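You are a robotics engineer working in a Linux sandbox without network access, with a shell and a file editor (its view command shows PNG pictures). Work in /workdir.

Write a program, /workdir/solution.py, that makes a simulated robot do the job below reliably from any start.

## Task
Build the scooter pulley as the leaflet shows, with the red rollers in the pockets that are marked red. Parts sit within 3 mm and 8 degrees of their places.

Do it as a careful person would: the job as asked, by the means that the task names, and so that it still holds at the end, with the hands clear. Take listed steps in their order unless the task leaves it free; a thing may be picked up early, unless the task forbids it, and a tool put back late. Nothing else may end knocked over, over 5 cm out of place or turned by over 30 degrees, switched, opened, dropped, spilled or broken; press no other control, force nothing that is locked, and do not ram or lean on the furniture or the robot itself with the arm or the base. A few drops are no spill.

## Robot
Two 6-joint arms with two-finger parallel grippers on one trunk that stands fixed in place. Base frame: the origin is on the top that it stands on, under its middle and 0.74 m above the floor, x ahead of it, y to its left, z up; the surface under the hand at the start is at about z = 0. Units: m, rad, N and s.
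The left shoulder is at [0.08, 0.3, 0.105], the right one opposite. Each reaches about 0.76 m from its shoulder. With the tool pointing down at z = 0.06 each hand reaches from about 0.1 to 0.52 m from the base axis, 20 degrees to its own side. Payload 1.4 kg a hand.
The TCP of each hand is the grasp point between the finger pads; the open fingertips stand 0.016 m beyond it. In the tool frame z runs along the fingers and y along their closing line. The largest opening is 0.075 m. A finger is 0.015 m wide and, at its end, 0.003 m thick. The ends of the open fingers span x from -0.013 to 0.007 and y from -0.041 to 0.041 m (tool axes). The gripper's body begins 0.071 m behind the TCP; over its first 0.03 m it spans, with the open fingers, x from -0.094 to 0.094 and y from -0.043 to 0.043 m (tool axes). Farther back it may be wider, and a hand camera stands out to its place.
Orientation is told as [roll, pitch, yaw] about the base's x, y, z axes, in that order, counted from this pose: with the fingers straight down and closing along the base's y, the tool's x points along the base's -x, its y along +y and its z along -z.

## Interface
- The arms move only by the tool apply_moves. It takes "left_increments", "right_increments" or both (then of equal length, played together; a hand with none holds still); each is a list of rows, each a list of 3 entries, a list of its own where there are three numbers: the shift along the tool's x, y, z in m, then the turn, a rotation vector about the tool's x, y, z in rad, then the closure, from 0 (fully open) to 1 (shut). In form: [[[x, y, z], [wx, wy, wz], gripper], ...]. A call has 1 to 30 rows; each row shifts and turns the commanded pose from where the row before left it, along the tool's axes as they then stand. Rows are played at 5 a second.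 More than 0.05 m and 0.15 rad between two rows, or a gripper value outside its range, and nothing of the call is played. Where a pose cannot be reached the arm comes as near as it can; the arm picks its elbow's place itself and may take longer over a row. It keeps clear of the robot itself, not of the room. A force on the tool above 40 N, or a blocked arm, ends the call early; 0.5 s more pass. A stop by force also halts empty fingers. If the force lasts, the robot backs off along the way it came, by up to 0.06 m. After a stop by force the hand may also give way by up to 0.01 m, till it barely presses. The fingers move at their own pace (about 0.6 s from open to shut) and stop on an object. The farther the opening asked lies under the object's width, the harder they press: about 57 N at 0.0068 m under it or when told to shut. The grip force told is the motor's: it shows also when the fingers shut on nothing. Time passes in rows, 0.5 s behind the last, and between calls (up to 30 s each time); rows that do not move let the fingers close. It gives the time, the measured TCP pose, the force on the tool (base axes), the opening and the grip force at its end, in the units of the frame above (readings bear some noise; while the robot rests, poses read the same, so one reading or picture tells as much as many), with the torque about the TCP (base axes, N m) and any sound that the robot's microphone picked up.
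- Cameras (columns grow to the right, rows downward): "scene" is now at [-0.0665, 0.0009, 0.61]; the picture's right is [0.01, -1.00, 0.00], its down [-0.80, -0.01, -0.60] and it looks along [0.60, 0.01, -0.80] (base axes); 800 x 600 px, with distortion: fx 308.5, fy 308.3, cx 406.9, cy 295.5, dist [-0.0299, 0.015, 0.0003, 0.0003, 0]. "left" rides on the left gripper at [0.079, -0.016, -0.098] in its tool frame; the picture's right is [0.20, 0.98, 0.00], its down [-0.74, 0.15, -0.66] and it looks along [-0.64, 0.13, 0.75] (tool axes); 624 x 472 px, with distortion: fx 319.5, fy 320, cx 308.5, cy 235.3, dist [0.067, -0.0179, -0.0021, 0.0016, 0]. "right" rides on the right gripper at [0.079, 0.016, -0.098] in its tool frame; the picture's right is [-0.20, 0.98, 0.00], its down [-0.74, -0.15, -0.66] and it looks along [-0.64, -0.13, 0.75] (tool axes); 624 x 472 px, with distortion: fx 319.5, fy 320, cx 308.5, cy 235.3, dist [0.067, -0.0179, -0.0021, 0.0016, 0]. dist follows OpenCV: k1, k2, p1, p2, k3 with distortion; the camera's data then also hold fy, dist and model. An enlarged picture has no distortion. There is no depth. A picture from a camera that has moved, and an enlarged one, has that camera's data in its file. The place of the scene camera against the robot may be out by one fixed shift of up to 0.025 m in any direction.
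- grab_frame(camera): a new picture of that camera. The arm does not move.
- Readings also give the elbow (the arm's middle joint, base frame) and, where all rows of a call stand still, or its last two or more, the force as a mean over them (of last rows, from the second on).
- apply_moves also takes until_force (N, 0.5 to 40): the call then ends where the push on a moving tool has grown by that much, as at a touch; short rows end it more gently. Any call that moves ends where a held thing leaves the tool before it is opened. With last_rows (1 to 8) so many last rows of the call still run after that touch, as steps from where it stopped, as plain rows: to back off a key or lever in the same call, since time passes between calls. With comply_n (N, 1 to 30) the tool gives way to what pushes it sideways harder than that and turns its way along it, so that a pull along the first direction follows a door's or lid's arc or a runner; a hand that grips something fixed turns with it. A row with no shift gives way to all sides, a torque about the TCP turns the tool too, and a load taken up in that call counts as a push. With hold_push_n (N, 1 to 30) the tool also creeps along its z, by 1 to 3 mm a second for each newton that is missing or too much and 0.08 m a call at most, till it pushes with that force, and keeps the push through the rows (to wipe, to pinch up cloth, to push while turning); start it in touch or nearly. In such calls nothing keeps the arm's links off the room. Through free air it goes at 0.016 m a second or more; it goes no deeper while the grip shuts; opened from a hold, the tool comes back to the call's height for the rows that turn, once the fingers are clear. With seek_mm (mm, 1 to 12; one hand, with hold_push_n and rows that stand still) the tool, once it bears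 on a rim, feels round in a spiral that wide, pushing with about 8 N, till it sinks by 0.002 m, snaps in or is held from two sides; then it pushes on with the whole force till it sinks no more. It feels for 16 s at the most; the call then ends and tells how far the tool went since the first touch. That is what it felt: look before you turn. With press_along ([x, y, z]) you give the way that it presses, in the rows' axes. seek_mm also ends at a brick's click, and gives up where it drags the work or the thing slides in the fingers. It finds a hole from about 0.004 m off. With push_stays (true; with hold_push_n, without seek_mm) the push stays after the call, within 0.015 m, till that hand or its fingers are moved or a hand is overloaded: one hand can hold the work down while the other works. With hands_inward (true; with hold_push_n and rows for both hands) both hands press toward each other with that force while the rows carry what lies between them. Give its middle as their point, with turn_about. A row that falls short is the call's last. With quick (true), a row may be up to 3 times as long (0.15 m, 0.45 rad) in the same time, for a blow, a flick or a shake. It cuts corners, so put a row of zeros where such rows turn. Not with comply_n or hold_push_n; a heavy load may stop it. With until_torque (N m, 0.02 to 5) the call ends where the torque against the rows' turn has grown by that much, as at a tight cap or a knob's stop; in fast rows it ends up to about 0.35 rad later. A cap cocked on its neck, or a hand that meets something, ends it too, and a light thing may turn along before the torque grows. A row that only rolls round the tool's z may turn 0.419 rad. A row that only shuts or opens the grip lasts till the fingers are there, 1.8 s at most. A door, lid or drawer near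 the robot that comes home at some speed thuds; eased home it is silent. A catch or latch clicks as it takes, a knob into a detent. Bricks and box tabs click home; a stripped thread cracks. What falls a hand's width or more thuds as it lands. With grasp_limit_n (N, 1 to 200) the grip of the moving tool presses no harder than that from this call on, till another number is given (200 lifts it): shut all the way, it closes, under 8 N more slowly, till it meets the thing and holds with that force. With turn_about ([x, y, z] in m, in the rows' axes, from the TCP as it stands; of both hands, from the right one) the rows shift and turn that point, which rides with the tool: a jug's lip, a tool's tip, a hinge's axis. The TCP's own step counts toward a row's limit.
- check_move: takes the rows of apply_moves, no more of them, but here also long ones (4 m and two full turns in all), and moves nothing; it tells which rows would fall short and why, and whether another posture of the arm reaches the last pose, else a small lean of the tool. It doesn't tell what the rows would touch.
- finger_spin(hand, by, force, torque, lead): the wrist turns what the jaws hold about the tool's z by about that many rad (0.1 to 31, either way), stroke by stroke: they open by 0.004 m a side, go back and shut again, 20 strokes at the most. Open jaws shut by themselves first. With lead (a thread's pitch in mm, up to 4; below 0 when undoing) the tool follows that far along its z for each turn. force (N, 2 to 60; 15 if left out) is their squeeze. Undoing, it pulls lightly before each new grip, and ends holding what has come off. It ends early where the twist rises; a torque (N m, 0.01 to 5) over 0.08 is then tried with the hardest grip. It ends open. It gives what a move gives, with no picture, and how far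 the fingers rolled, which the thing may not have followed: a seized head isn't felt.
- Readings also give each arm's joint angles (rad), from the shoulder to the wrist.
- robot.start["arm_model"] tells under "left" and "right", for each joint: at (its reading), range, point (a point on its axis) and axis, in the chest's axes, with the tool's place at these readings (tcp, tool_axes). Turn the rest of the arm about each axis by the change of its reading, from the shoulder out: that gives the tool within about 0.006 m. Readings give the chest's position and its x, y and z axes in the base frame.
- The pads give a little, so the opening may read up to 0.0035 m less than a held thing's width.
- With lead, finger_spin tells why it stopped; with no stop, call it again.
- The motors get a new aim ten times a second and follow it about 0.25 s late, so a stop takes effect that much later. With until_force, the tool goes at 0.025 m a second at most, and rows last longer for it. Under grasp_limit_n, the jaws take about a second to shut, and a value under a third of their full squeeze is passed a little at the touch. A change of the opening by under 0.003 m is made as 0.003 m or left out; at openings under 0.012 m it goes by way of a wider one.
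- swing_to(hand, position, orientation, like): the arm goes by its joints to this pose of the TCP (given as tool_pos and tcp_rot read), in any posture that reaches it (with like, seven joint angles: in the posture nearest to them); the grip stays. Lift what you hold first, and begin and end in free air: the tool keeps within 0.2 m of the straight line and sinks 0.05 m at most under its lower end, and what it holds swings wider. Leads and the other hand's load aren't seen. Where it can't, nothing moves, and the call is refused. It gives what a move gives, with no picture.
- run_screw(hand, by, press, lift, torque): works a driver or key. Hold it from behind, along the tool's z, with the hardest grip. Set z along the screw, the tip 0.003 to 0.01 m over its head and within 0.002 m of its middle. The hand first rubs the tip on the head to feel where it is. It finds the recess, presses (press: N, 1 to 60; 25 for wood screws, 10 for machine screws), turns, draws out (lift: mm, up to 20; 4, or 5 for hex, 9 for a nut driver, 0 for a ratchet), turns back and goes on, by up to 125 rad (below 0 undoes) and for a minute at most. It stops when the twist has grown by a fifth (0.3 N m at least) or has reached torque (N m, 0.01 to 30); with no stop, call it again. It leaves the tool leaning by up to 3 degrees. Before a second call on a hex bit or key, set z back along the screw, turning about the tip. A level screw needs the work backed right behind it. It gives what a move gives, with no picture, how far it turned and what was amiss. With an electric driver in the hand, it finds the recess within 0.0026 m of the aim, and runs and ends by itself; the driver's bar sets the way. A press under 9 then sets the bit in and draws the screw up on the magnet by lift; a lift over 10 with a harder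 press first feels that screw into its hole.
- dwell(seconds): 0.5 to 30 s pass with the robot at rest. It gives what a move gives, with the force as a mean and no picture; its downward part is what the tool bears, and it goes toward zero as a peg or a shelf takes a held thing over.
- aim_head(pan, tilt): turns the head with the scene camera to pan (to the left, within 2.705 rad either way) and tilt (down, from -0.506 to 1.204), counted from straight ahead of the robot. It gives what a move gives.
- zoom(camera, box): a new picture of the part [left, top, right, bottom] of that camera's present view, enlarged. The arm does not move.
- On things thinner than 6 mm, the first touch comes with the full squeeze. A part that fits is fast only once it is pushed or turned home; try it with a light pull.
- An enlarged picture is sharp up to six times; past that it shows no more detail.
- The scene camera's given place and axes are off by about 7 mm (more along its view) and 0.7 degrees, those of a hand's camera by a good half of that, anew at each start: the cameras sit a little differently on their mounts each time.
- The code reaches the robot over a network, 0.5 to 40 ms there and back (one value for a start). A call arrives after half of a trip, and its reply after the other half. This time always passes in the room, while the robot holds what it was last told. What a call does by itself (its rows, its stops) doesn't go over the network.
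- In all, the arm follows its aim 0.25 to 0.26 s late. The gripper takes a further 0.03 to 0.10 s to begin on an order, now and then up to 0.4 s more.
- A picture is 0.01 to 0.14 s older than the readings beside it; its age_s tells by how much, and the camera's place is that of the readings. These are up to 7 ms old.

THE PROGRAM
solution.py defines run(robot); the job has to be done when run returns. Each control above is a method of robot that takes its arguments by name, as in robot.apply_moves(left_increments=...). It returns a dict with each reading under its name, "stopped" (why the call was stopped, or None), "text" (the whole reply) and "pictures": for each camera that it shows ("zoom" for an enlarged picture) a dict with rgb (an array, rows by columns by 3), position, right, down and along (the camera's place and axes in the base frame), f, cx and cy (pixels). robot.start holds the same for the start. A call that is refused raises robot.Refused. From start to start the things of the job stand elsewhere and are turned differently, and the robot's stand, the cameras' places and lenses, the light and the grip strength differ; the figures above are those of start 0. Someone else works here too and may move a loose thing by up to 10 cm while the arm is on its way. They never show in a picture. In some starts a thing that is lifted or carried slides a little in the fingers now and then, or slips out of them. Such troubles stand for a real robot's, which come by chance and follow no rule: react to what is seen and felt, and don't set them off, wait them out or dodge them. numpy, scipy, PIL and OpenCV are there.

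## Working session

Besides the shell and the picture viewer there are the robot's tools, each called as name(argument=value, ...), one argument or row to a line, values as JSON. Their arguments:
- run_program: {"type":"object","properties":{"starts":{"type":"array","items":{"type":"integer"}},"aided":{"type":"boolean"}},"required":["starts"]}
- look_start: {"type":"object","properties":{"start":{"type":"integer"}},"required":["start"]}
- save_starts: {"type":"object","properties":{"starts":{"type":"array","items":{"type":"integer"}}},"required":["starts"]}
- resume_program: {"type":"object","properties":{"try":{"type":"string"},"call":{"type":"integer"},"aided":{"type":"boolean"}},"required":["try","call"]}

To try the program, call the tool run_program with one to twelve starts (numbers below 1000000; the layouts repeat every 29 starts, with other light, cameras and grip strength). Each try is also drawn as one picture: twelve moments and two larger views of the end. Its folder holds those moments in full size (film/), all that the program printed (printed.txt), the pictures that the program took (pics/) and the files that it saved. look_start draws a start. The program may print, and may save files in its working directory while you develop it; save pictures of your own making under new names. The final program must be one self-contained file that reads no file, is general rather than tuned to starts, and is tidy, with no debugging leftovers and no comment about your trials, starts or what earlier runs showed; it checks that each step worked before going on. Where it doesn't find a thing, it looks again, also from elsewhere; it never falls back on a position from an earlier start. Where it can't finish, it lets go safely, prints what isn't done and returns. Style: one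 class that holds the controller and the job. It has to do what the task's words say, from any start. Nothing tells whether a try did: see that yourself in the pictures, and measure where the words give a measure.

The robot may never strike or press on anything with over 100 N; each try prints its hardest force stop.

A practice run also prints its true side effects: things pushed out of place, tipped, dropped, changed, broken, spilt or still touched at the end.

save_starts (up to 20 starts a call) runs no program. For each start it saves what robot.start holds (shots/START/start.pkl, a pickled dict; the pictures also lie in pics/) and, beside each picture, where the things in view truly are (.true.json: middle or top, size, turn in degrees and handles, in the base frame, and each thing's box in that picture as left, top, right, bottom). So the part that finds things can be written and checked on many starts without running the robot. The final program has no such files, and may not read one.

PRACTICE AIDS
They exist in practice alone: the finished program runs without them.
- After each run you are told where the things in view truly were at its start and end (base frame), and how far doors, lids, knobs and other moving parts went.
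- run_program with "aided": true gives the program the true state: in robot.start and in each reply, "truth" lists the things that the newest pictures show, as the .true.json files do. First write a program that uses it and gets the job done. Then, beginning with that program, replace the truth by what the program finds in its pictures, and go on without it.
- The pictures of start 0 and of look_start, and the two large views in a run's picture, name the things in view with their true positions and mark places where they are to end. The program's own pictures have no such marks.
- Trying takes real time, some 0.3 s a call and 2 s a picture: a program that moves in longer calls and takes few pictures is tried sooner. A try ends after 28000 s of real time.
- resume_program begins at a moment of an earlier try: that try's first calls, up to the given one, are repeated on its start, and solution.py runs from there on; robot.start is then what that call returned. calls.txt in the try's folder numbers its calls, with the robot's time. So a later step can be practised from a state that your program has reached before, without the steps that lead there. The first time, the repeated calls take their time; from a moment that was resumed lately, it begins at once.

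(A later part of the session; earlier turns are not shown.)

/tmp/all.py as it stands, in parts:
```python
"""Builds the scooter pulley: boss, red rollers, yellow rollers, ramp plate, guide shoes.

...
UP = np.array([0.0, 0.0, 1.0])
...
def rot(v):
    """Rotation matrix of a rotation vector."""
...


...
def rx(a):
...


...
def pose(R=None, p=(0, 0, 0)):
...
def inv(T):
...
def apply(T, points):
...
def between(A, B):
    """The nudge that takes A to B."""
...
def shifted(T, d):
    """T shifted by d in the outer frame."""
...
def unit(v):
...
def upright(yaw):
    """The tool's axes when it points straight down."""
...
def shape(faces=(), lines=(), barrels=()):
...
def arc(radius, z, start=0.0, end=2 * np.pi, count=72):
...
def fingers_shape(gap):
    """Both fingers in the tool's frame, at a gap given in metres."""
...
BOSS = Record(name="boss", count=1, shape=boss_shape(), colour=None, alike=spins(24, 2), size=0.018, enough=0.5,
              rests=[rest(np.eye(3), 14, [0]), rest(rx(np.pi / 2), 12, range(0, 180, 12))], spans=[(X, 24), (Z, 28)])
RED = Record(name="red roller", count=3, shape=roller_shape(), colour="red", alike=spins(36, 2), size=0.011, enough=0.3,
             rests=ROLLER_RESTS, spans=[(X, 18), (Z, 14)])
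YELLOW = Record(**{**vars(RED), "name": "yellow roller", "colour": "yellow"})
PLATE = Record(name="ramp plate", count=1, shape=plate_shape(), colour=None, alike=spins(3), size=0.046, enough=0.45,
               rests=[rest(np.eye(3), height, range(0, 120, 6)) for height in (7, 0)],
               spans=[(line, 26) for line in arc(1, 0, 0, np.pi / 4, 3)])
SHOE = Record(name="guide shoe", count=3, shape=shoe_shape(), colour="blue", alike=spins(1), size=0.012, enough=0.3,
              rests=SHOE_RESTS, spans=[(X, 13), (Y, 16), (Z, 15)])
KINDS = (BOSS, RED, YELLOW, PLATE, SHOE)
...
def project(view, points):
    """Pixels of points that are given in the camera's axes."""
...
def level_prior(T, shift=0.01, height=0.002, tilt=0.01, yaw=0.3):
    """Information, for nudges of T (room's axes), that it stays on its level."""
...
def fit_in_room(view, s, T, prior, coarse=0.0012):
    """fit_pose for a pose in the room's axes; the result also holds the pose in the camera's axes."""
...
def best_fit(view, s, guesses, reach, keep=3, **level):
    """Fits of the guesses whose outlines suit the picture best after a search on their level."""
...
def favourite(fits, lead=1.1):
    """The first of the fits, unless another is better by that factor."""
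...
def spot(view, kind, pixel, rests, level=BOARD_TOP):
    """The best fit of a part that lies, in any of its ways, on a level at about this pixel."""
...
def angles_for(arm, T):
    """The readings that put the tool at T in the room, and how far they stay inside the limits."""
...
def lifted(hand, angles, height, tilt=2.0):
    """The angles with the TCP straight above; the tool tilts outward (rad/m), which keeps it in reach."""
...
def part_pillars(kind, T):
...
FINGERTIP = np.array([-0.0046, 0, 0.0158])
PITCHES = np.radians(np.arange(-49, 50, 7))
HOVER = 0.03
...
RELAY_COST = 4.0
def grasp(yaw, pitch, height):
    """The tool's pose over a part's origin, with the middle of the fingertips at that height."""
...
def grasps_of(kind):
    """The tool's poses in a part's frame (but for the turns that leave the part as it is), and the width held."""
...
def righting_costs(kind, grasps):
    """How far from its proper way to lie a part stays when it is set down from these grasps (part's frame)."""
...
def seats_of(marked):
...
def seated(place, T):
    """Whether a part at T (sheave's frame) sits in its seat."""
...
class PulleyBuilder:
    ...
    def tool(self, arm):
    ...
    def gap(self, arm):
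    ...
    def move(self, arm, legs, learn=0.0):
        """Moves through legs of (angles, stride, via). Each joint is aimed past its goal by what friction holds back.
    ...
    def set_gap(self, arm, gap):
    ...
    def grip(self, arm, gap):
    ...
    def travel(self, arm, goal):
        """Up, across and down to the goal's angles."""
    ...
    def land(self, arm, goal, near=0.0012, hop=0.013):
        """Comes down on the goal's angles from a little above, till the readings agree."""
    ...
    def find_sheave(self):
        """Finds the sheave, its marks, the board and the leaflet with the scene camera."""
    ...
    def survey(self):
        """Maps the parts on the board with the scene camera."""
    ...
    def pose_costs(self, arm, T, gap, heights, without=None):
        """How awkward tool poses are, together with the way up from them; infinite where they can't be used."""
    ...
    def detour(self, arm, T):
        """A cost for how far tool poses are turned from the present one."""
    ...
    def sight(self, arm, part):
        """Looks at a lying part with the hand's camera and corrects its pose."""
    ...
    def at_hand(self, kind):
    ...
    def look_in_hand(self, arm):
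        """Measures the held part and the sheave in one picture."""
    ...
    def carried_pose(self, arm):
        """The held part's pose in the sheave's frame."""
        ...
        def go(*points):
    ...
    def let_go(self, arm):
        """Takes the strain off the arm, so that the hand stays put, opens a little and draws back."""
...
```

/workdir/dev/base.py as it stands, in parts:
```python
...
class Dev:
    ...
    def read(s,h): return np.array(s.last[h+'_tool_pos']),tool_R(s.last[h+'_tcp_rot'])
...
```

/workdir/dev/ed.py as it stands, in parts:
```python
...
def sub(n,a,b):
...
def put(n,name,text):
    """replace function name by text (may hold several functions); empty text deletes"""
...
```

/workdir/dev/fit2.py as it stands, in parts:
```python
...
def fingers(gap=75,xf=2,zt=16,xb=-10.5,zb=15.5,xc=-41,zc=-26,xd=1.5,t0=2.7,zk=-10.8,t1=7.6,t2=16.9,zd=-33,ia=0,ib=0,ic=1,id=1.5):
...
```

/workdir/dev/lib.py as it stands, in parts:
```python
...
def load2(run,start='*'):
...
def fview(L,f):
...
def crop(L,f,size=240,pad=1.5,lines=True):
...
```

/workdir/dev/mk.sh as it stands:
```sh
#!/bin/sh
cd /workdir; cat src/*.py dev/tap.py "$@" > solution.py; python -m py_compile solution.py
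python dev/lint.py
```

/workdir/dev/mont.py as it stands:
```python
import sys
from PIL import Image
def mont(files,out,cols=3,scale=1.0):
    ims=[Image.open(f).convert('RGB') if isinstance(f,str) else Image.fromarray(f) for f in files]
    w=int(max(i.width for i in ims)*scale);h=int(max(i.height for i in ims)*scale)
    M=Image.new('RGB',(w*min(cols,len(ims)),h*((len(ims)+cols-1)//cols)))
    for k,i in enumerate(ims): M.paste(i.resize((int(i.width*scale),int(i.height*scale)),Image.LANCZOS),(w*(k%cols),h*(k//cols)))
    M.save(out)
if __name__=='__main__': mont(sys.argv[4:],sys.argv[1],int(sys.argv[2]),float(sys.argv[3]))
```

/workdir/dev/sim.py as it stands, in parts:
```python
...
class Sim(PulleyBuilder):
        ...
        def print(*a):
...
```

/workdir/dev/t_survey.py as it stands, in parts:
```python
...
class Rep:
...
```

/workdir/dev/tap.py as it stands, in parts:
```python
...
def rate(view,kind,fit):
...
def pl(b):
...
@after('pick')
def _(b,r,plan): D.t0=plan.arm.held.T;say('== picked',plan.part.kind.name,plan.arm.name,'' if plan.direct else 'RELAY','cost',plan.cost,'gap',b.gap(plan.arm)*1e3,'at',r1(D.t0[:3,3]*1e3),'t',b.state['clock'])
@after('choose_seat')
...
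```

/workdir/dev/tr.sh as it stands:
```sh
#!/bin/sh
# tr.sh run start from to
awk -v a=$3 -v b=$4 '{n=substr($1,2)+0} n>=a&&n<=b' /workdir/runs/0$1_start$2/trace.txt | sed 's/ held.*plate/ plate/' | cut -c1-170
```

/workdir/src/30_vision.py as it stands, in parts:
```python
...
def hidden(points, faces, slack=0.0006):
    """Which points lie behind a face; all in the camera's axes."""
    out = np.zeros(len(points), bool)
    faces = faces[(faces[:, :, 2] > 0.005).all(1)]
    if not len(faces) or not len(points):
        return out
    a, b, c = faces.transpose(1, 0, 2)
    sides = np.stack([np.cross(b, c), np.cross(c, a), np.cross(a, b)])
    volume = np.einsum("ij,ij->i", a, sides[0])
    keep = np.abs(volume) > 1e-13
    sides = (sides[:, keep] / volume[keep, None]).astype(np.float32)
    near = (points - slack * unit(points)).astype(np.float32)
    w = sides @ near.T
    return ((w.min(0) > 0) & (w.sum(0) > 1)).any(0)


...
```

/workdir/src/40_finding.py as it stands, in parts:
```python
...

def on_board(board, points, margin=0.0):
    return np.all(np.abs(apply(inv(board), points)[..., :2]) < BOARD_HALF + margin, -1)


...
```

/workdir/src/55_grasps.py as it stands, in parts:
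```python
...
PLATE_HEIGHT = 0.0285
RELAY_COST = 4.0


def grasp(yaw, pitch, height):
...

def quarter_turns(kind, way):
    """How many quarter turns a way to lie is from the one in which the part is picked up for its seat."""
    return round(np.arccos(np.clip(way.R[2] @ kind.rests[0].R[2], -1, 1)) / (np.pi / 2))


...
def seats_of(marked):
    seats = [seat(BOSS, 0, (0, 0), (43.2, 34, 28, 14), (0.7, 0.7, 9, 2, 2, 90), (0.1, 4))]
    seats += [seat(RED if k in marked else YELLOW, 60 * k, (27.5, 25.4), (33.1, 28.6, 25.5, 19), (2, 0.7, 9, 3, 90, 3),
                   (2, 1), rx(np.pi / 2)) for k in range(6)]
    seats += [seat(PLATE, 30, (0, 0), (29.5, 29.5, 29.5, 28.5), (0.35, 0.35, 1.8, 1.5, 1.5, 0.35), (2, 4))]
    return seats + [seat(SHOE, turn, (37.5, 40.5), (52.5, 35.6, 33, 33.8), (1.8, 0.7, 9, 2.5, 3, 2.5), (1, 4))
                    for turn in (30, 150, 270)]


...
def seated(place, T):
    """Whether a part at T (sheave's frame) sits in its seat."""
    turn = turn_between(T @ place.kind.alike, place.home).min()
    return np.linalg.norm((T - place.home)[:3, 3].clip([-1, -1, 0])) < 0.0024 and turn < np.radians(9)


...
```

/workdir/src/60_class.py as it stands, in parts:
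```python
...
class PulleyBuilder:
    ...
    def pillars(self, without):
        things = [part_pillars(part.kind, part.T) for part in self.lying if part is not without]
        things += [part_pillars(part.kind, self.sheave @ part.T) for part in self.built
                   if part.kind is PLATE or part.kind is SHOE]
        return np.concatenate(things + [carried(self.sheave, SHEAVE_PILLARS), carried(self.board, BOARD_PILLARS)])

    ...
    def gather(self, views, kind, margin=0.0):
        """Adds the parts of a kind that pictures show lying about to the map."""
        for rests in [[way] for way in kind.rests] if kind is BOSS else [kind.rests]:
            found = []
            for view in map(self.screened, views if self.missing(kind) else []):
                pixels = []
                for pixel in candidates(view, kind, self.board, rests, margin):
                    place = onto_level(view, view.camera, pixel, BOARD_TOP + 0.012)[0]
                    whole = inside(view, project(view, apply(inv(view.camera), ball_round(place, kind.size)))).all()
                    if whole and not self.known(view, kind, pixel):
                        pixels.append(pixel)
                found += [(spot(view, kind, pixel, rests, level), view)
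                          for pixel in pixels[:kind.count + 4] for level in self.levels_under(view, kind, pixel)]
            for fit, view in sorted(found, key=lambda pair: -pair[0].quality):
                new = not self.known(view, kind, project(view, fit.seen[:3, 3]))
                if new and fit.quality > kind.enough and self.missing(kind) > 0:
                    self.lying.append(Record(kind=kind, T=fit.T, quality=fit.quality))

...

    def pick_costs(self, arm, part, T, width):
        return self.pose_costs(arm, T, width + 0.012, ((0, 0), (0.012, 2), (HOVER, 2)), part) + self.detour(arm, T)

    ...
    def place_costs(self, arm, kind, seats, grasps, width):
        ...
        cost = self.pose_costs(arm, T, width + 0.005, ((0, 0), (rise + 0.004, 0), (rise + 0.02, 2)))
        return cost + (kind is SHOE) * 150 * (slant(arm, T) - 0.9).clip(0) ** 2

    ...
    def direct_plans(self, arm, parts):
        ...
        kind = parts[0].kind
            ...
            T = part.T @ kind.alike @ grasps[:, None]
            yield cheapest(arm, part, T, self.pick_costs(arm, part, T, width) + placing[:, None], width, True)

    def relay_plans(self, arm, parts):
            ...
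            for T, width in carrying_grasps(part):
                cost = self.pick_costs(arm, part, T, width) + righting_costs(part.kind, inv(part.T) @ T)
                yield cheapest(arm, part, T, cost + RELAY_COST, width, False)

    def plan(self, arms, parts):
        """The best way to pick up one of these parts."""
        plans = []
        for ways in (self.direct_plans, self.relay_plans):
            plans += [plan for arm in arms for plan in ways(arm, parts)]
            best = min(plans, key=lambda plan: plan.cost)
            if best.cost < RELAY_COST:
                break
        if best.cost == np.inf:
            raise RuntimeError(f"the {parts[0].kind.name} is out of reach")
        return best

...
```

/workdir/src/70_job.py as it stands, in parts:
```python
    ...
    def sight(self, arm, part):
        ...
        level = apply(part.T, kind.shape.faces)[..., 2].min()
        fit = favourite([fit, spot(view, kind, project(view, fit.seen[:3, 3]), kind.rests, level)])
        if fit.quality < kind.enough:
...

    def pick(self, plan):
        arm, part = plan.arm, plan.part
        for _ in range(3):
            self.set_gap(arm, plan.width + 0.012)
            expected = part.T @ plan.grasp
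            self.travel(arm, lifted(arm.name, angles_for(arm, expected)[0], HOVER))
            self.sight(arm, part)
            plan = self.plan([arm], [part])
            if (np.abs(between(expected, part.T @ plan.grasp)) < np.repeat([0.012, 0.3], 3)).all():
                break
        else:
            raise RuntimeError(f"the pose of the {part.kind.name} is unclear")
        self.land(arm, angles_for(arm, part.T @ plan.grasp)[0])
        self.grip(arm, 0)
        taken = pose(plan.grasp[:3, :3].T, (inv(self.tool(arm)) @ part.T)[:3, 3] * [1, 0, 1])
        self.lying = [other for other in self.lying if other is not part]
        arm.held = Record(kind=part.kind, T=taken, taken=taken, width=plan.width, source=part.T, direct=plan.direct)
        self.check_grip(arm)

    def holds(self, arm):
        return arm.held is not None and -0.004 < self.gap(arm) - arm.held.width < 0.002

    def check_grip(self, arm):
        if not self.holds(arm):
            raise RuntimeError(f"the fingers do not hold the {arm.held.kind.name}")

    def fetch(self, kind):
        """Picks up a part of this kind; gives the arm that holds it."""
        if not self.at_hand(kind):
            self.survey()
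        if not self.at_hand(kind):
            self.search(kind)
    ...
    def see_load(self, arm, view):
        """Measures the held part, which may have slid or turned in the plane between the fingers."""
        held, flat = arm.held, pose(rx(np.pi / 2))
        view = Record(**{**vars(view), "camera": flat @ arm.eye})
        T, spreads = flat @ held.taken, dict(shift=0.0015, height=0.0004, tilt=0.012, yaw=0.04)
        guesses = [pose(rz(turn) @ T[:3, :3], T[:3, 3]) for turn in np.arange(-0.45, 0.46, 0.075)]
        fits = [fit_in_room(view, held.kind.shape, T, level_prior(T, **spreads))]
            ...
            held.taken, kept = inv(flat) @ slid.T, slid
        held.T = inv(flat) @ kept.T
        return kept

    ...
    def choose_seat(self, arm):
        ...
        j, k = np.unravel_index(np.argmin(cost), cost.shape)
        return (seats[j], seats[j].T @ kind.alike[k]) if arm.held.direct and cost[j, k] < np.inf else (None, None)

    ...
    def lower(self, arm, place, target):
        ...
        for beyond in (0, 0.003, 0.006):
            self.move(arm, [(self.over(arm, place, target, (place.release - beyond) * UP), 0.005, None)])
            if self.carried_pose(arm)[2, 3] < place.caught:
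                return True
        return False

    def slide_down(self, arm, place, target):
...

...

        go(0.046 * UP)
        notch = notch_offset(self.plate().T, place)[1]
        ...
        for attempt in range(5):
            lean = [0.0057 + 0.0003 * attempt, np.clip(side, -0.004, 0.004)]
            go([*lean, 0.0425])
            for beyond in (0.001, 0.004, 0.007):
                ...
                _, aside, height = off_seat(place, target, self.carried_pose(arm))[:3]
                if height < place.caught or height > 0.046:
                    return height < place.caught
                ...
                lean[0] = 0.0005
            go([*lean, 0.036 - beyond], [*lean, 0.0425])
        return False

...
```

```bash
cd /workdir && cat > /tmp/a.py <<'E'
exec(open('dev/lib.py').read())
R=[]
seats=seats_of((0,2,4))[-3:]
for st in (5,6,7,8,10,12,14,17,18):
    L,F=load2(19,st);see={f['call']:f for f in F if f['tag']=='see'}
    flats={f['call']:f for f in F if f['tag']=='rate' and f['name']=='guide shoe'}
    for f in F:
        if f['tag']=='load' and f['name']=='guide shoe' and f['call'] in see:
            into=inv(see[f['call']]['seen']);T=into@f['seen'];p=T[:3,3];pl=min(seats,key=lambda s:np.linalg.norm(s.home[:3,3]-p))
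            if p[2]<.04:
                v=fview(L,f);v.camera=flats[f['call']]['camera'];eye=inv(pose(rx(np.pi/2)))@v.camera;gap=L[f['call']]['r'].get('left_finger_gap',.0151);rest_=v.screens[len(fingers_shape(0.01).faces):]
                row=[(pl.axes[:3,:3].T@unit(p-into[:3,3]))[0]]
                for d,k in ((0,1),(.001,1),(.002,1),(0,.987)):
                    v.screens=np.r_[apply(inv(eye),fingers_shape(gap-d).faces),rest_]
                    T0=v.camera@f['seen'];g=fit_in_room(v,shape(SHOE.shape.faces*k,SHOE.shape.lines*k),T0,level_prior(T0,.003,.0004,.012,.04))
                    row+=list((inv(pl.home)@into@g.seen)[[0,2],3]*1e3)
                R.append(row)
R=np.array(R);A=np.c_[R[:,0],np.ones(len(R))]
for j in range(1,9,2):
    x=np.linalg.lstsq(A,R[:,j],rcond=None)[0];print(x,(R[:,j]-A@x).std().round(2),'z on plate',np.percentile(R[R[:,2]>2.4,j+1],[5,50,95]))
E
python /tmp/a.py; dev/tr.sh 19 14 240 275
```

```text
[2.152  0.5513] 0.98 z on plate [2.6043 3.0572 3.862 ]
[1.9692 0.5359] 0.88 z on plate [2.6054 3.1195 3.8748]
[1.9147 0.508 ] 0.9 z on plate [2.641  3.0968 3.8917]
[1.2022 0.619 ] 0.88 z on plate [3.0577 3.7083 4.9083]
[240]   miss [2.0,-1.2,64.4,-0.0,-1.2,-0.5] q 0.7 0.76 plate [-0.2,-0.2,28.9,-0.2,-0.0,-0.1] notch [-0.1,0.2]
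[242]   miss [-2.1,0.1,52.6,-0.3,-0.4,0.4] q 0.7 0.76 plate [-0.3,-0.2,28.7,0.0,0.1,-0.1] notch [-0.1,0.3]
[244]   miss [-0.2,-0.1,51.6,-0.3,0.1,0.1] q 0.7 0.8 plate [-0.3,-0.2,28.9,-0.0,-0.1,-0.1] notch [-0.1,0.3]
[248]   miss [3.4,0.5,33.7,-0.2,1.8,-0.4] q 0.73 0.66 plate [-0.2,-0.2,29.0,-0.2,-0.1,-0.0] notch [-0.1,0.2]
[248]   lower True [3.4,0.5,33.7,-0.2,1.8,-0.4] [-0.1, 0.0, 0.6]
[253]   seat False [1.8,0.4,36.1,1.5,2.7,0.8] 0.73 [0.77 0.77 0.77 0.68 0.69 0.67 0.67] plate [-0.3,-0.3,28.8,0.0,0.0,-0.1] notch [-0.1,0.4]
[259] == picked guide shoe left  cost 0.72 gap 15.2 at [-4.4,0.0,16.1] t 468.0
[262]   miss [-2.2,-1.2,66.3,-0.3,0.9,-0.2] q 0.69 0.8 plate [-0.2,-0.2,28.5,0.1,-0.3,-0.0] notch [-0.2,-0.2]
[264]   miss [0.1,-0.8,53.3,-0.2,-0.0,0.1] q 0.71 0.82 plate [-0.2,-0.2,28.5,0.1,-0.2,-0.0] notch [-0.2,-0.2]
[266]   miss [-0.2,0.3,52.7,0.1,0.1,0.2] q 0.72 0.81 plate [-0.2,-0.2,28.5,0.1,-0.2,-0.0] notch [-0.2,-0.2]
[270]   miss [2.7,0.0,36.8,-1.2,0.3,-0.1] q 0.79 0.65 plate [-0.1,-0.2,28.6,0.1,1.0,-0.1] notch [-0.1,-0.2]
[272]   miss [2.4,0.1,35.9,0.3,0.9,-1.1] q 0.78 0.84 plate [-0.0,-0.2,28.6,0.0,1.3,-0.7] notch [-0.0,-0.7]
```

```bash
cd /workdir && cat > /tmp/a.py <<'E'
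exec(open('dev/lib.py').read())
seats=seats_of((0,2,4))[-3:];ims=[]
for st in (5,6,7,8,10,12,14,17,18):
    L,F=load2(19,st);see={f['call']:f for f in F if f['tag']=='see'};o=[]
    for f in F:
        if f['tag']=='seat' and f['name']=='guide shoe':
            into=inv(see[f['call']]['seen']);p=(into@f['seen'])[:3,3];w=(f['camera']@f['seen'])[:3,3]
            t=min([t for t in L[f['call']]['r']['truth'] if t['name']=='guide shoe'],key=lambda t:np.linalg.norm(t['centre']-w))
            o.append(f"{np.hypot(*p[:2])*1e3:.1f}/{p[2]*1e3:.1f}/{t['centre'][2]*1e3-15:.0f}")
            if p[2]>.035: ims+=[crop(L,f,360,1.4,False),crop(L,f,360,1.4)]
    print(st,*o)
mont(ims[:8],'pics/m.png',4)
E
python /tmp/a.py
```

```text
5 40.5/33.9/34 39.7/33.6/34 40.6/33.4/34 39.6/33.8/34 39.7/33.4/34 40.6/33.4/34
6 39.9/34.2/34 40.1/34.4/34 40.2/34.3/34 40.3/33.1/34 41.3/32.2/34 40.1/34.2/34
7 40.1/35.0/34 40.9/33.1/34 40.0/34.1/34 40.6/34.2/34 40.9/33.3/34 40.0/34.3/34
8 40.3/33.1/34 40.5/33.7/34 39.9/33.8/34 40.6/34.1/34 40.3/33.8/34 39.9/33.8/34
10 40.2/34.0/34 40.2/34.3/34 40.1/34.0/34 40.6/33.0/34 40.5/33.5/34 40.2/34.3/34
12 39.7/32.9/34 40.4/33.8/34 40.1/34.0/34 39.6/33.8/34 40.8/33.1/34 39.9/33.4/34
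14 39.3/36.1/34 40.3/33.9/34 40.3/33.7/34 40.5/33.8/34 40.8/33.1/34 41.1/32.4/34 40.4/33.3/34
17 40.0/34.7/34 40.2/34.2/34 39.9/34.1/34 39.6/34.0/34 40.5/34.6/34 41.1/32.8/34
18 40.2/34.7/34 40.2/33.8/34 39.8/34.0/34 40.1/34.0/34 40.3/33.8/34 40.0/33.8/34
```

View /workdir/pics/m.png

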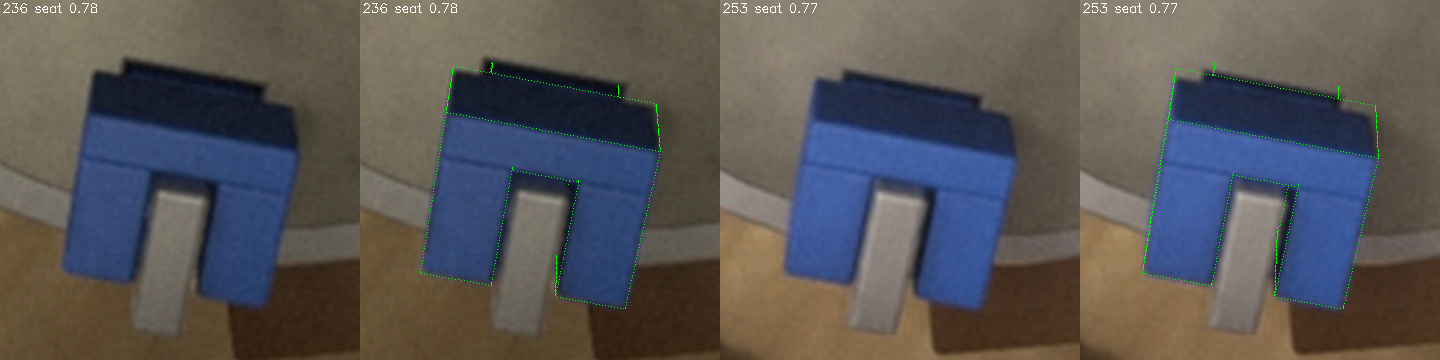

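```bash
cd /workdir && cat > /tmp/a.py <<'E'
exec(open('dev/lib.py').read())
ims=[]
for st,cs in ((5,(261,279)),(7,None)):
    L,F=load2(19,st)
    fs=[f for f in F if f['tag']=='load' and f['name']=='guide shoe']
    fs=[f for f in fs if f['call'] in cs] if cs else [fs[-4],fs[-2]]
    ims+=[crop(L,f,380,1.3) for f in fs]
mont(ims,'pics/m.png',4)
E
python /tmp/a.py; grep -A3 "picked guide" runs/019_start{7,10,17}/trace.txt | grep miss | sed 's/.*held//; s/plate.*//' | paste - - - - - - | cut -c1-220
```

```text
 [0.7,0.0,-0.5,0.0,-0.1,-0.4]  	 [1.1,-0.0,-0.9,0.2,0.1,-0.4]  	 [0.4,0.1,-0.2,-0.0,-0.7,-0.1]  	 [-1.3,0.2,0.6,0.1,1.0,-0.3]  	 [-1.4,0.2,0.7,0.1,1.2,-0.3]  	 [-1.5,0.4,1.0,0.2,1.7,-0.2]  
 [1.1,0.1,0.4,-0.2,-0.1,0.0]  	 [1.1,0.0,0.4,-0.1,0.0,-0.1]  	 [1.2,0.1,0.2,-0.7,-0.4,-0.6]  	 [1.3,0.1,0.5,-0.2,-0.1,-0.1]  	 [1.4,0.0,0.3,-0.0,-0.1,-0.2]  	 [1.8,-0.1,-0.0,-0.1,1.2,0.1]  
 [-1.5,0.1,-0.1,-0.2,-0.4,0.1]  	 [-1.1,0.1,-0.4,-0.2,-0.1,0.2]  	 [0.2,0.0,-1.7,-0.2,2.5,0.5]  	 [-0.4,0.1,-0.0,-0.0,-0.0,0.1]  	 [-0.4,0.1,-0.0,-0.0,-0.2,0.0]  	 [-0.4,0.1,-0.0,-0.0,-0.0,0.1]  
 [-1.6,0.2,-0.1,-0.5,-1.2,-0.2]  	 [-1.2,0.1,-0.6,-0.3,-0.7,-0.2]  	 [-1.2,0.1,-0.5,-0.4,-0.7,-0.2]  	 [1.7,0.1,-1.0,0.3,0.1,0.2]  	 [1.7,0.1,-1.2,0.2,-0.1,0.1]  	 [1.8,0.1,-1.3,-0.1,-0.2,-0.4]  
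 [-1.0,0.3,1.1,-0.3,-1.3,-0.2]  	 [-0.2,0.2,0.3,-0.3,-0.7,-0.2]  	 [-0.5,0.2,0.5,-0.2,-1.0,-0.2]  			
```

View /workdir/pics/m.png

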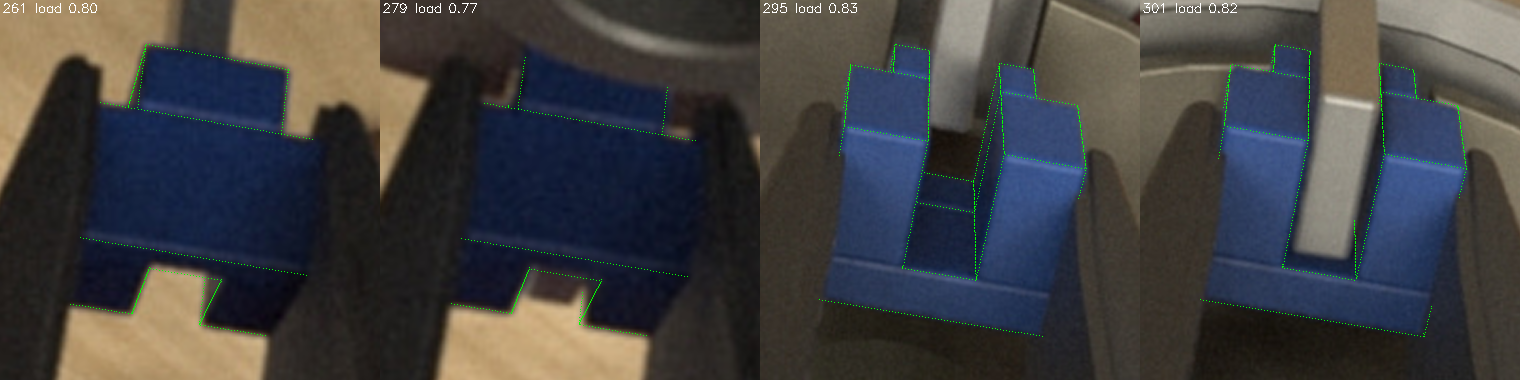

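```bash
cd /workdir && cp -r src bak/src_019 && PYTHONPATH=dev python - <<'E'
from ed import *
sub(30,"faces = faces[(faces[:, :, 2] > 0.005).all(1)]","faces = faces[(faces[:, :, 2] > 0.005).any(1)]")
sub(40,'''def on_board(''','''def tumbled(view, kind, fit):
    """The fit, or a better one of the part lying askew."""
    for _ in range(3):
        if not 0.3 * kind.enough < fit.quality < 0.62:
            break
        guesses = [pose(rot(axis) @ fit.T[:3, :3], fit.T[:3, 3]) for tilt in (0.17, 0.45) for axis in arc(tilt, 0, count=7)[1:]]
        fits = best_fit(view, kind.shape, [fit.T] + guesses, 0.004, keep=4, height=0.004, tilt=0.2)
        fit, before = favourite([fit] + [rate(view, kind, other) for other in fits]), fit
        if fit is before:
            break
    return fit


def on_board(''')
sub(60,"found += [(spot(view, kind, pixel, rests, level), view)","found += [(tumbled(view, kind, spot(view, kind, pixel, rests, level)), view)")
sub(70,"fit = favourite([fit, spot(view, kind, project(view, fit.seen[:3, 3]), kind.rests, level)])","fit = tumbled(view, kind, favourite([fit, spot(view, kind, project(view, fit.seen[:3, 3]), kind.rests, level)]))")
sub(55,'''def quarter_turns(''','''def pinching_grasps(part):
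    """Tool poses (room's axes) that take as much of a part as stands out of a tight place: pairs of poses and width."""
    corners = apply(part.T, part.kind.shape.faces)
    for yaw in np.radians(range(0, 360, 10)):
        poses = [shifted(grasp(yaw, pitch, height), part.T[:3, 3]) for height in (-0.003, 0, 0.003, 0.005) for pitch in PITCHES]
        yield np.array(poses), np.ptp(corners @ upright(yaw)[:, 1])


def quarter_turns(''')
put(55,'cheapest','''
def cheapest(arm, part, T, cost, width, purpose):
    """The plan to take a part at the cheapest of the tool poses T; an arm that is yet to be calibrated costs more."""
    best = np.unravel_index(np.argmin(cost), cost.shape)
    return Record(cost=cost[best] + 1.5 * (not arm.calibrated), arm=arm, part=part, grasp=inv(part.T) @ T[best],
                  width=width, purpose=purpose)
''')
sub(55,"RELAY_COST = 4.0\n",'''RELAY_COST = 4.0
SPARE_GAP = {"fit": 0.012, "relay": 0.01, "free": 0.007}
''')
sub(55,"< 0.0024 and","< 0.0028 and")
sub(55,"(52.5, 35.6, 33, 33.8)","(53, 36.2, 33.8, 34)")
sub(55,"(33.1, 28.6, 25.5, 19)","(33.1, 28.2, 25.2, 19)")
sub(55,"0.35), (2, 4))","0.35), (2, 0.6))")
put(60,'pick_costs','''
    def pick_costs(self, arm, part, T, gap):
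        return self.pose_costs(arm, T, gap, ((0, 0), (0.012, 2), (HOVER, 2)), part) + self.detour(arm, T)
''')
sub(60,'''            yield cheapest(arm, part, T, self.pick_costs(arm, part, T, width) + placing[:, None], width, True)
''','''            cost = self.pick_costs(arm, part, T, width + SPARE_GAP["fit"]) + placing[:, None]
            yield cheapest(arm, part, T, cost, width, "fit")
''')
sub(60,'''                cost = self.pick_costs(arm, part, T, width) + righting_costs(part.kind, inv(part.T) @ T)
                yield cheapest(arm, part, T, cost + RELAY_COST, width, False)
''','''                cost = self.pick_costs(arm, part, T, width + SPARE_GAP["relay"]) + righting_costs(part.kind, inv(part.T) @ T)
                yield cheapest(arm, part, T, cost + RELAY_COST, width, "relay")

    def freeing_plans(self, arm, parts):
        """Ways to get a small part out of a tight place: as deep, and across as narrow a side, as can be."""
        for part in parts:
            for T, width in pinching_grasps(part) if part.kind is not PLATE else []:
                above = T[:, 2] @ np.r_[FINGERTIP, 1] - part.T[2, 3]
                cost = self.pick_costs(arm, part, T, width + SPARE_GAP["free"]) + 1000 * above + 400 * width
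                yield cheapest(arm, part, T, cost, width, "free")
''')
put(60,'plan','''
    def plan(self, arms, parts):
        """The best way to pick up one of these parts."""
        plans = []
        for ways, limit in ((self.direct_plans, RELAY_COST), (self.relay_plans, np.inf), (self.freeing_plans, np.inf)):
            plans += [plan for arm in arms for plan in ways(arm, parts)]
            best = min(plans, key=lambda plan: plan.cost)
            if best.cost < limit:
                return best
        raise RuntimeError(f"the {parts[0].kind.name} is out of reach")
''')
sub(60,"(kind is SHOE) * 150 *","(kind is SHOE) * 250 *")
sub(60,'''        things += [part_pillars(part.kind, self.sheave @ part.T) for part in self.built
                   if part.kind is PLATE or part.kind is SHOE]
''','''        things += [part_pillars(part.kind, self.sheave @ part.T) - [0, 0, 0, 0.005 * (part.kind.shape is RED.shape)]
                   for part in self.built]
''')
put(70,'pick','''
    def pick(self, plan):
        arm, part, kind = plan.arm, plan.part, plan.part.kind
        for _ in range(4):
            self.set_gap(arm, plan.width + SPARE_GAP["fit"])
            expected = part.T @ plan.grasp
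            self.travel(arm, lifted(arm.name, angles_for(arm, expected)[0], HOVER))
            self.sight(arm, part)
            plan = self.plan([arm], [part])
            if (np.abs(between(expected, part.T @ plan.grasp)) < np.repeat([0.012, 0.3], 3)).all():
                break
        else:
            raise RuntimeError(f"the pose of the {kind.name} is unclear")
        goal, turn, narrowest = part.T @ plan.grasp, plan.grasp[:3, :3], plan.width
        self.set_gap(arm, plan.width + SPARE_GAP[plan.purpose])
        self.land(arm, angles_for(arm, goal)[0])
        if plan.purpose == "free":
            self.move(arm, [(angles_for(arm, shifted(goal, -0.002 * UP))[0], 0.004, None)])
            usual = grasps_of(kind)[0]
            turn, narrowest = usual[len(usual) // 2, :3, :3], min(width for _, width in kind.spans) / 1000
        self.grip(arm, 0)
        if not narrowest - 0.004 < self.gap(arm) < plan.width + 0.002:
            self.let_go(arm)
            raise RuntimeError(f"the fingers did not get the {kind.name}")
        taken = pose(turn.T, (inv(self.tool(arm)) @ part.T)[:3, 3] * [1, 0, 1])
        self.lying = [other for other in self.lying if other is not part]
        arm.held = Record(kind=kind, T=taken, taken=taken, width=self.gap(arm) + 0.001, source=part.T,
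                          fits=plan.purpose == "fit")
''')
put(70,'holds','''
    def holds(self, arm):
        return self.gap(arm) > 0.009
''')
put(70,'check_grip','''
    def check_grip(self, arm):
        held = arm.held
        if not self.holds(arm):
            raise RuntimeError(f"the fingers have lost the {held.kind.name}")
        if held.fits and abs(self.gap(arm) - held.width) > 0.003:
            held.fits = False
            raise RuntimeError(f"the {held.kind.name} has turned in the fingers")
''')
sub(70,"if arm.held.direct and","if arm.held.fits and")
sub(70,'''        held.T = inv(flat) @ kept.T
''','''        nearer = 0.0015 * (held.kind is SHOE) * unit(arm.eye[:3, 3] * [1, 0, 1])
        held.T = shifted(inv(flat) @ kept.T, nearer)
''')
sub(70,'''        """Measures the held part, which may have slid or turned in the plane between the fingers."""
''','''        """Measures the held part, which may have slid or turned in the plane between the fingers.

        A shoe is a little nearer than it looks, as its edges are rounded.
        """
''')
sub(70,'''0.005, None)])
            if self.carried_pose(arm)[2, 3] < place.caught:''','''0.005, None)])
            self.look_in_hand(arm)
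            if self.carried_pose(arm)[2, 3] < place.caught:''')
sub(70,"[0.0057 + 0.0003 * attempt,","[0.006 + 0.0005 * attempt,")
sub(70,"go([*lean, 0.036 - beyond], [*lean, 0.0425])","go([*lean, 0.037 - beyond], [*lean, 0.0435])")
sub(70,"go([*lean, 0.0425])","go([*lean, 0.0435])")
sub(70,"go(0.046 * UP)","go(0.0465 * UP)")
sub(70,"height > 0.046:","height > 0.047:")
sub('dev/tap.py',"'' if plan.direct else 'RELAY'","'' if plan.arm.held.fits else 'RELAY'")
E
cat dev/t_survey.py
```

```text
# replays first surveys: t_survey.py run:start ...
exec(open('/workdir/dev/lib.py').read())
import time
class Rep:
    class Refused(Exception): pass
    def __init__(s,L):
        s.L=L;s.start=dict(L[0]['r'],pictures={k:s.dec(p) for k,p in L[0]['r']['pictures'].items()});s.z=[e for e in L if e['name']=='zoom' and e['kw']['camera']=='scene']
    def dec(s,p): return dict(p,rgb=np.ascontiguousarray(cv2.imdecode(p['rgb'],1)[...,::-1]))
    def zoom(s,camera,box):
        e=min(s.z[:8],key=lambda e:np.abs(np.subtract(e['kw']['box'],box)).sum()//8);s.last=e;return dict(pictures={'zoom':s.dec(e['r']['pictures']['zoom'])})
for a in sys.argv[1:]:
    L,F=load2(*a.split(':'));r=Rep(L);b=PulleyBuilder(r);b.park_both=lambda:0;t=time.time();b.find_sheave();b.survey()
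    print(a,f'{time.time()-t:.0f}s',' '.join(f"{p.kind.name[:3]}{p.quality:.2f}"+(f"/{np.degrees(wrap(np.arctan2(p.T[1,2],p.T[0,2])-yaw_of(b.board),np.pi)):.0f}" if 'roller' in p.kind.name else '') for p in b.lying))
```

```bash
cd /workdir && cat > /tmp/a.py <<'E'
exec(open('dev/lib.py').read())
import time
def tr(L,n,name,near):
    return min([t for t in L[n]['r']['truth'] if name in t['name']],key=lambda t:np.linalg.norm(np.subtract(t['centre'],near)))
def show(tag,f,t0): print(tag,f'q{f.quality:.2f}',(f.T[:3,3]*1e3).round(1),'tilt',np.degrees(np.arccos(abs(f.T[2,2]))).round(),f'{time.time()-t0:.1f}s')
ims=[]
L,F=load2(19,11)
for c in (159,178):
    g=[f for f in F if f['tag']=='see' and f['call']==c][0];v=fview(L,g);S=g['camera']@g['seen'];t=tr(L,c,'yellow',[.376,.103,.041]);print(t['centre'],t['tilt'],S[:3,3])
    p=np.array(t['centre'])-[.369,.127,.015]+S[:3,3]
    for lev in (.025,.032,.0375):
        t0=time.time();f=spot(v,YELLOW,project(v,apply(inv(v.camera),p)),YELLOW.rests,lev);show('  spot',f,t0);f=tumbled(v,YELLOW,f);show('  tumb',f,t0)
    ims.append(crop(L,dict(g,name='yellow roller',seen=f.seen),300))
# false positives on the sheave
for st in (11,7):
  L,F=load2(19,st);see=[f for f in F if f['tag']=='see']
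  for g,kind,levs in ((see[0],BOSS,(.0375,.032)),([f for f in F if f['tag']=='seat' and 'yellow' in f['name']][-1],PLATE,(.058,.043))):
    g=[f for f in see if f['call']==g['call']][0];v=fview(L,g);S=g['camera']@g['seen'];q=[]
    for p in apply(S,np.r_[[[0,0,.036]],arc(.028,.036,count=6)[1:]]):
        q.append(max(tumbled(v,kind,spot(v,kind,project(v,apply(inv(v.camera),p)),kind.rests,lev)).quality for lev in levs))
    print(st,kind.name,np.round(q,2))
L,F=load2(19,13)
g=[f for f in F if f['call']==247 and f['name']=='ramp plate'];g=max(g,key=lambda f:f['q']);v=fview(L,g);t0=time.time();f=spot(v,PLATE,project(v,g['seen'][:3,3]),PLATE.rests);show('spot',f,t0);f=tumbled(v,PLATE,f);show('tumb',f,t0)
ims.append(crop(L,dict(g,seen=f.seen),300));mont(ims,'pics/m.png',3)
E
python /tmp/a.py
cat > dev/t_resurvey.py <<'E'
# replays a later survey and plans: t_resurvey.py run start lastcall kindindex nbuilt
import sys;A=sys.argv[1:];sys.argv[1:]=[]
exec(open('/workdir/dev/t_survey.py').read())
L,F=load2(*A[:2]);r=Rep(L);b=PulleyBuilder(r);b.park_both=lambda:0;b.find_sheave();n=int(A[2]);kind=KINDS[int(A[3])]
see={f['call']:f for f in F if f['tag']=='see'}
for f in F:
    if f['tag']=='seat' and f['call']<n:
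        T=inv(see[f['call']]['seen'])@f['seen']
        for s in b.open_seats:
            if s.kind.name==f['name'] and seated(s,T): b.open_seats.remove(s) if 0 else setattr(b,'open_seats',[o for o in b.open_seats if o is not s]);b.built.append(Record(kind=s.kind,T=T,seat=s));break
r.z=L[n-2:n+1];b.state=L[max(k for k in range(n) if L[k]['name']!='zoom')]['r'];t=time.time();b.survey();print(f'{time.time()-t:.0f}s')
for p in b.at_hand(kind):
    print(p.kind.name,round(p.quality,2),(inv(b.sheave)@p.T)[:3,3]*1e3,'tilt',np.degrees(np.arccos(p.T[2,2])).round());t=time.time()
    for w in (b.direct_plans,b.relay_plans,b.freeing_plans):
        P=min([x for a in b.arms for x in w(a,[p])],key=lambda x:x.cost,default=None)
        if P: T=p.T@P.grasp;print('  ',P.purpose,P.arm.name,round(P.cost,1),'w',round(P.width*1e3,1),'tip',round((apply(T,FINGERTIP)[2]-p.T[2,3])*1e3,1),f'{time.time()-t:.0f}s')
E
python dev/t_resurvey.py 19 15 201 2; python dev/t_resurvey.py 19 11 183 2;  python dev/t_resurvey.py 19 13 204 3
```

```text
[0.376, 0.103, 0.041] 38 [0.3599 0.1444 0.0165]
  spot q0.47 [369.  115.3  33. ] tilt 90.0 0.2s
  tumb q0.47 [369.  115.3  33. ] tilt 90.0 0.3s
  spot q0.41 [366.4 118.9  39.3] tilt 0.0 0.1s
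  tumb q0.75 [368.2 119.4  40.4] tilt 37.0 0.2s
  spot q0.38 [367.  123.   44.2] tilt 90.0 0.1s
  tumb q0.50 [367.1 121.5  43.7] tilt 83.0 0.3s
[0.376, 0.103, 0.041] 39 [0.3587 0.1441 0.0153]
  spot q0.39 [365.5 121.2  30.4] tilt 0.0 0.2s
  tumb q0.71 [366.7 120.2  40.6] tilt 38.0 0.4s
  spot q0.34 [367.8 118.4  43.1] tilt 90.0 0.1s
  tumb q0.48 [363.3 119.9  53.7] tilt 81.0 0.4s
  spot q0.54 [365.2 119.6  44.7] tilt 0.0 0.1s
  tumb q0.60 [364.3 119.   47.9] tilt 6.0 0.2s
11 boss [0.68 0.53 0.8  0.69 0.46 0.41 0.42]
11 ramp plate [0.55 0.28 0.53 0.49 0.22 0.21 0.2 ]
7 boss [0.39 0.52 0.78 0.63 0.46 0.35 0.41]
7 ramp plate [0.53 0.24 0.52 0.52 0.46 0.24 0.22]
spot q0.29 [628.6 256.5  25.2] tilt 2.0 0.4s
tumb q0.61 [629.6 256.5  28.2] tilt 12.0 0.7s
3s
yellow roller 0.7 [51.1209 30.9926  2.9319] tilt 0.0
   fit left inf w 14.0 tip 0.0 0s
   relay left inf w 18.0 tip 1.1 0s
   free left 12.9 w 18.0 tip 0.0 1s
4s
yellow roller 0.72 [-26.3893 -14.1781   8.8996] tilt 90.0
   fit left inf w 14.0 tip 0.5 0s
   relay left inf w 18.0 tip -0.8 0s
   free left inf w 21.8 tip -3.0 1s
4s
ramp plate 0.73 [  71.7908 -203.9006   10.1344] tilt 11.0
   fit left 2.0 w 26.0 tip 7.8 0s
   relay left 6.9 w 26.0 tip 8.1 0s
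```

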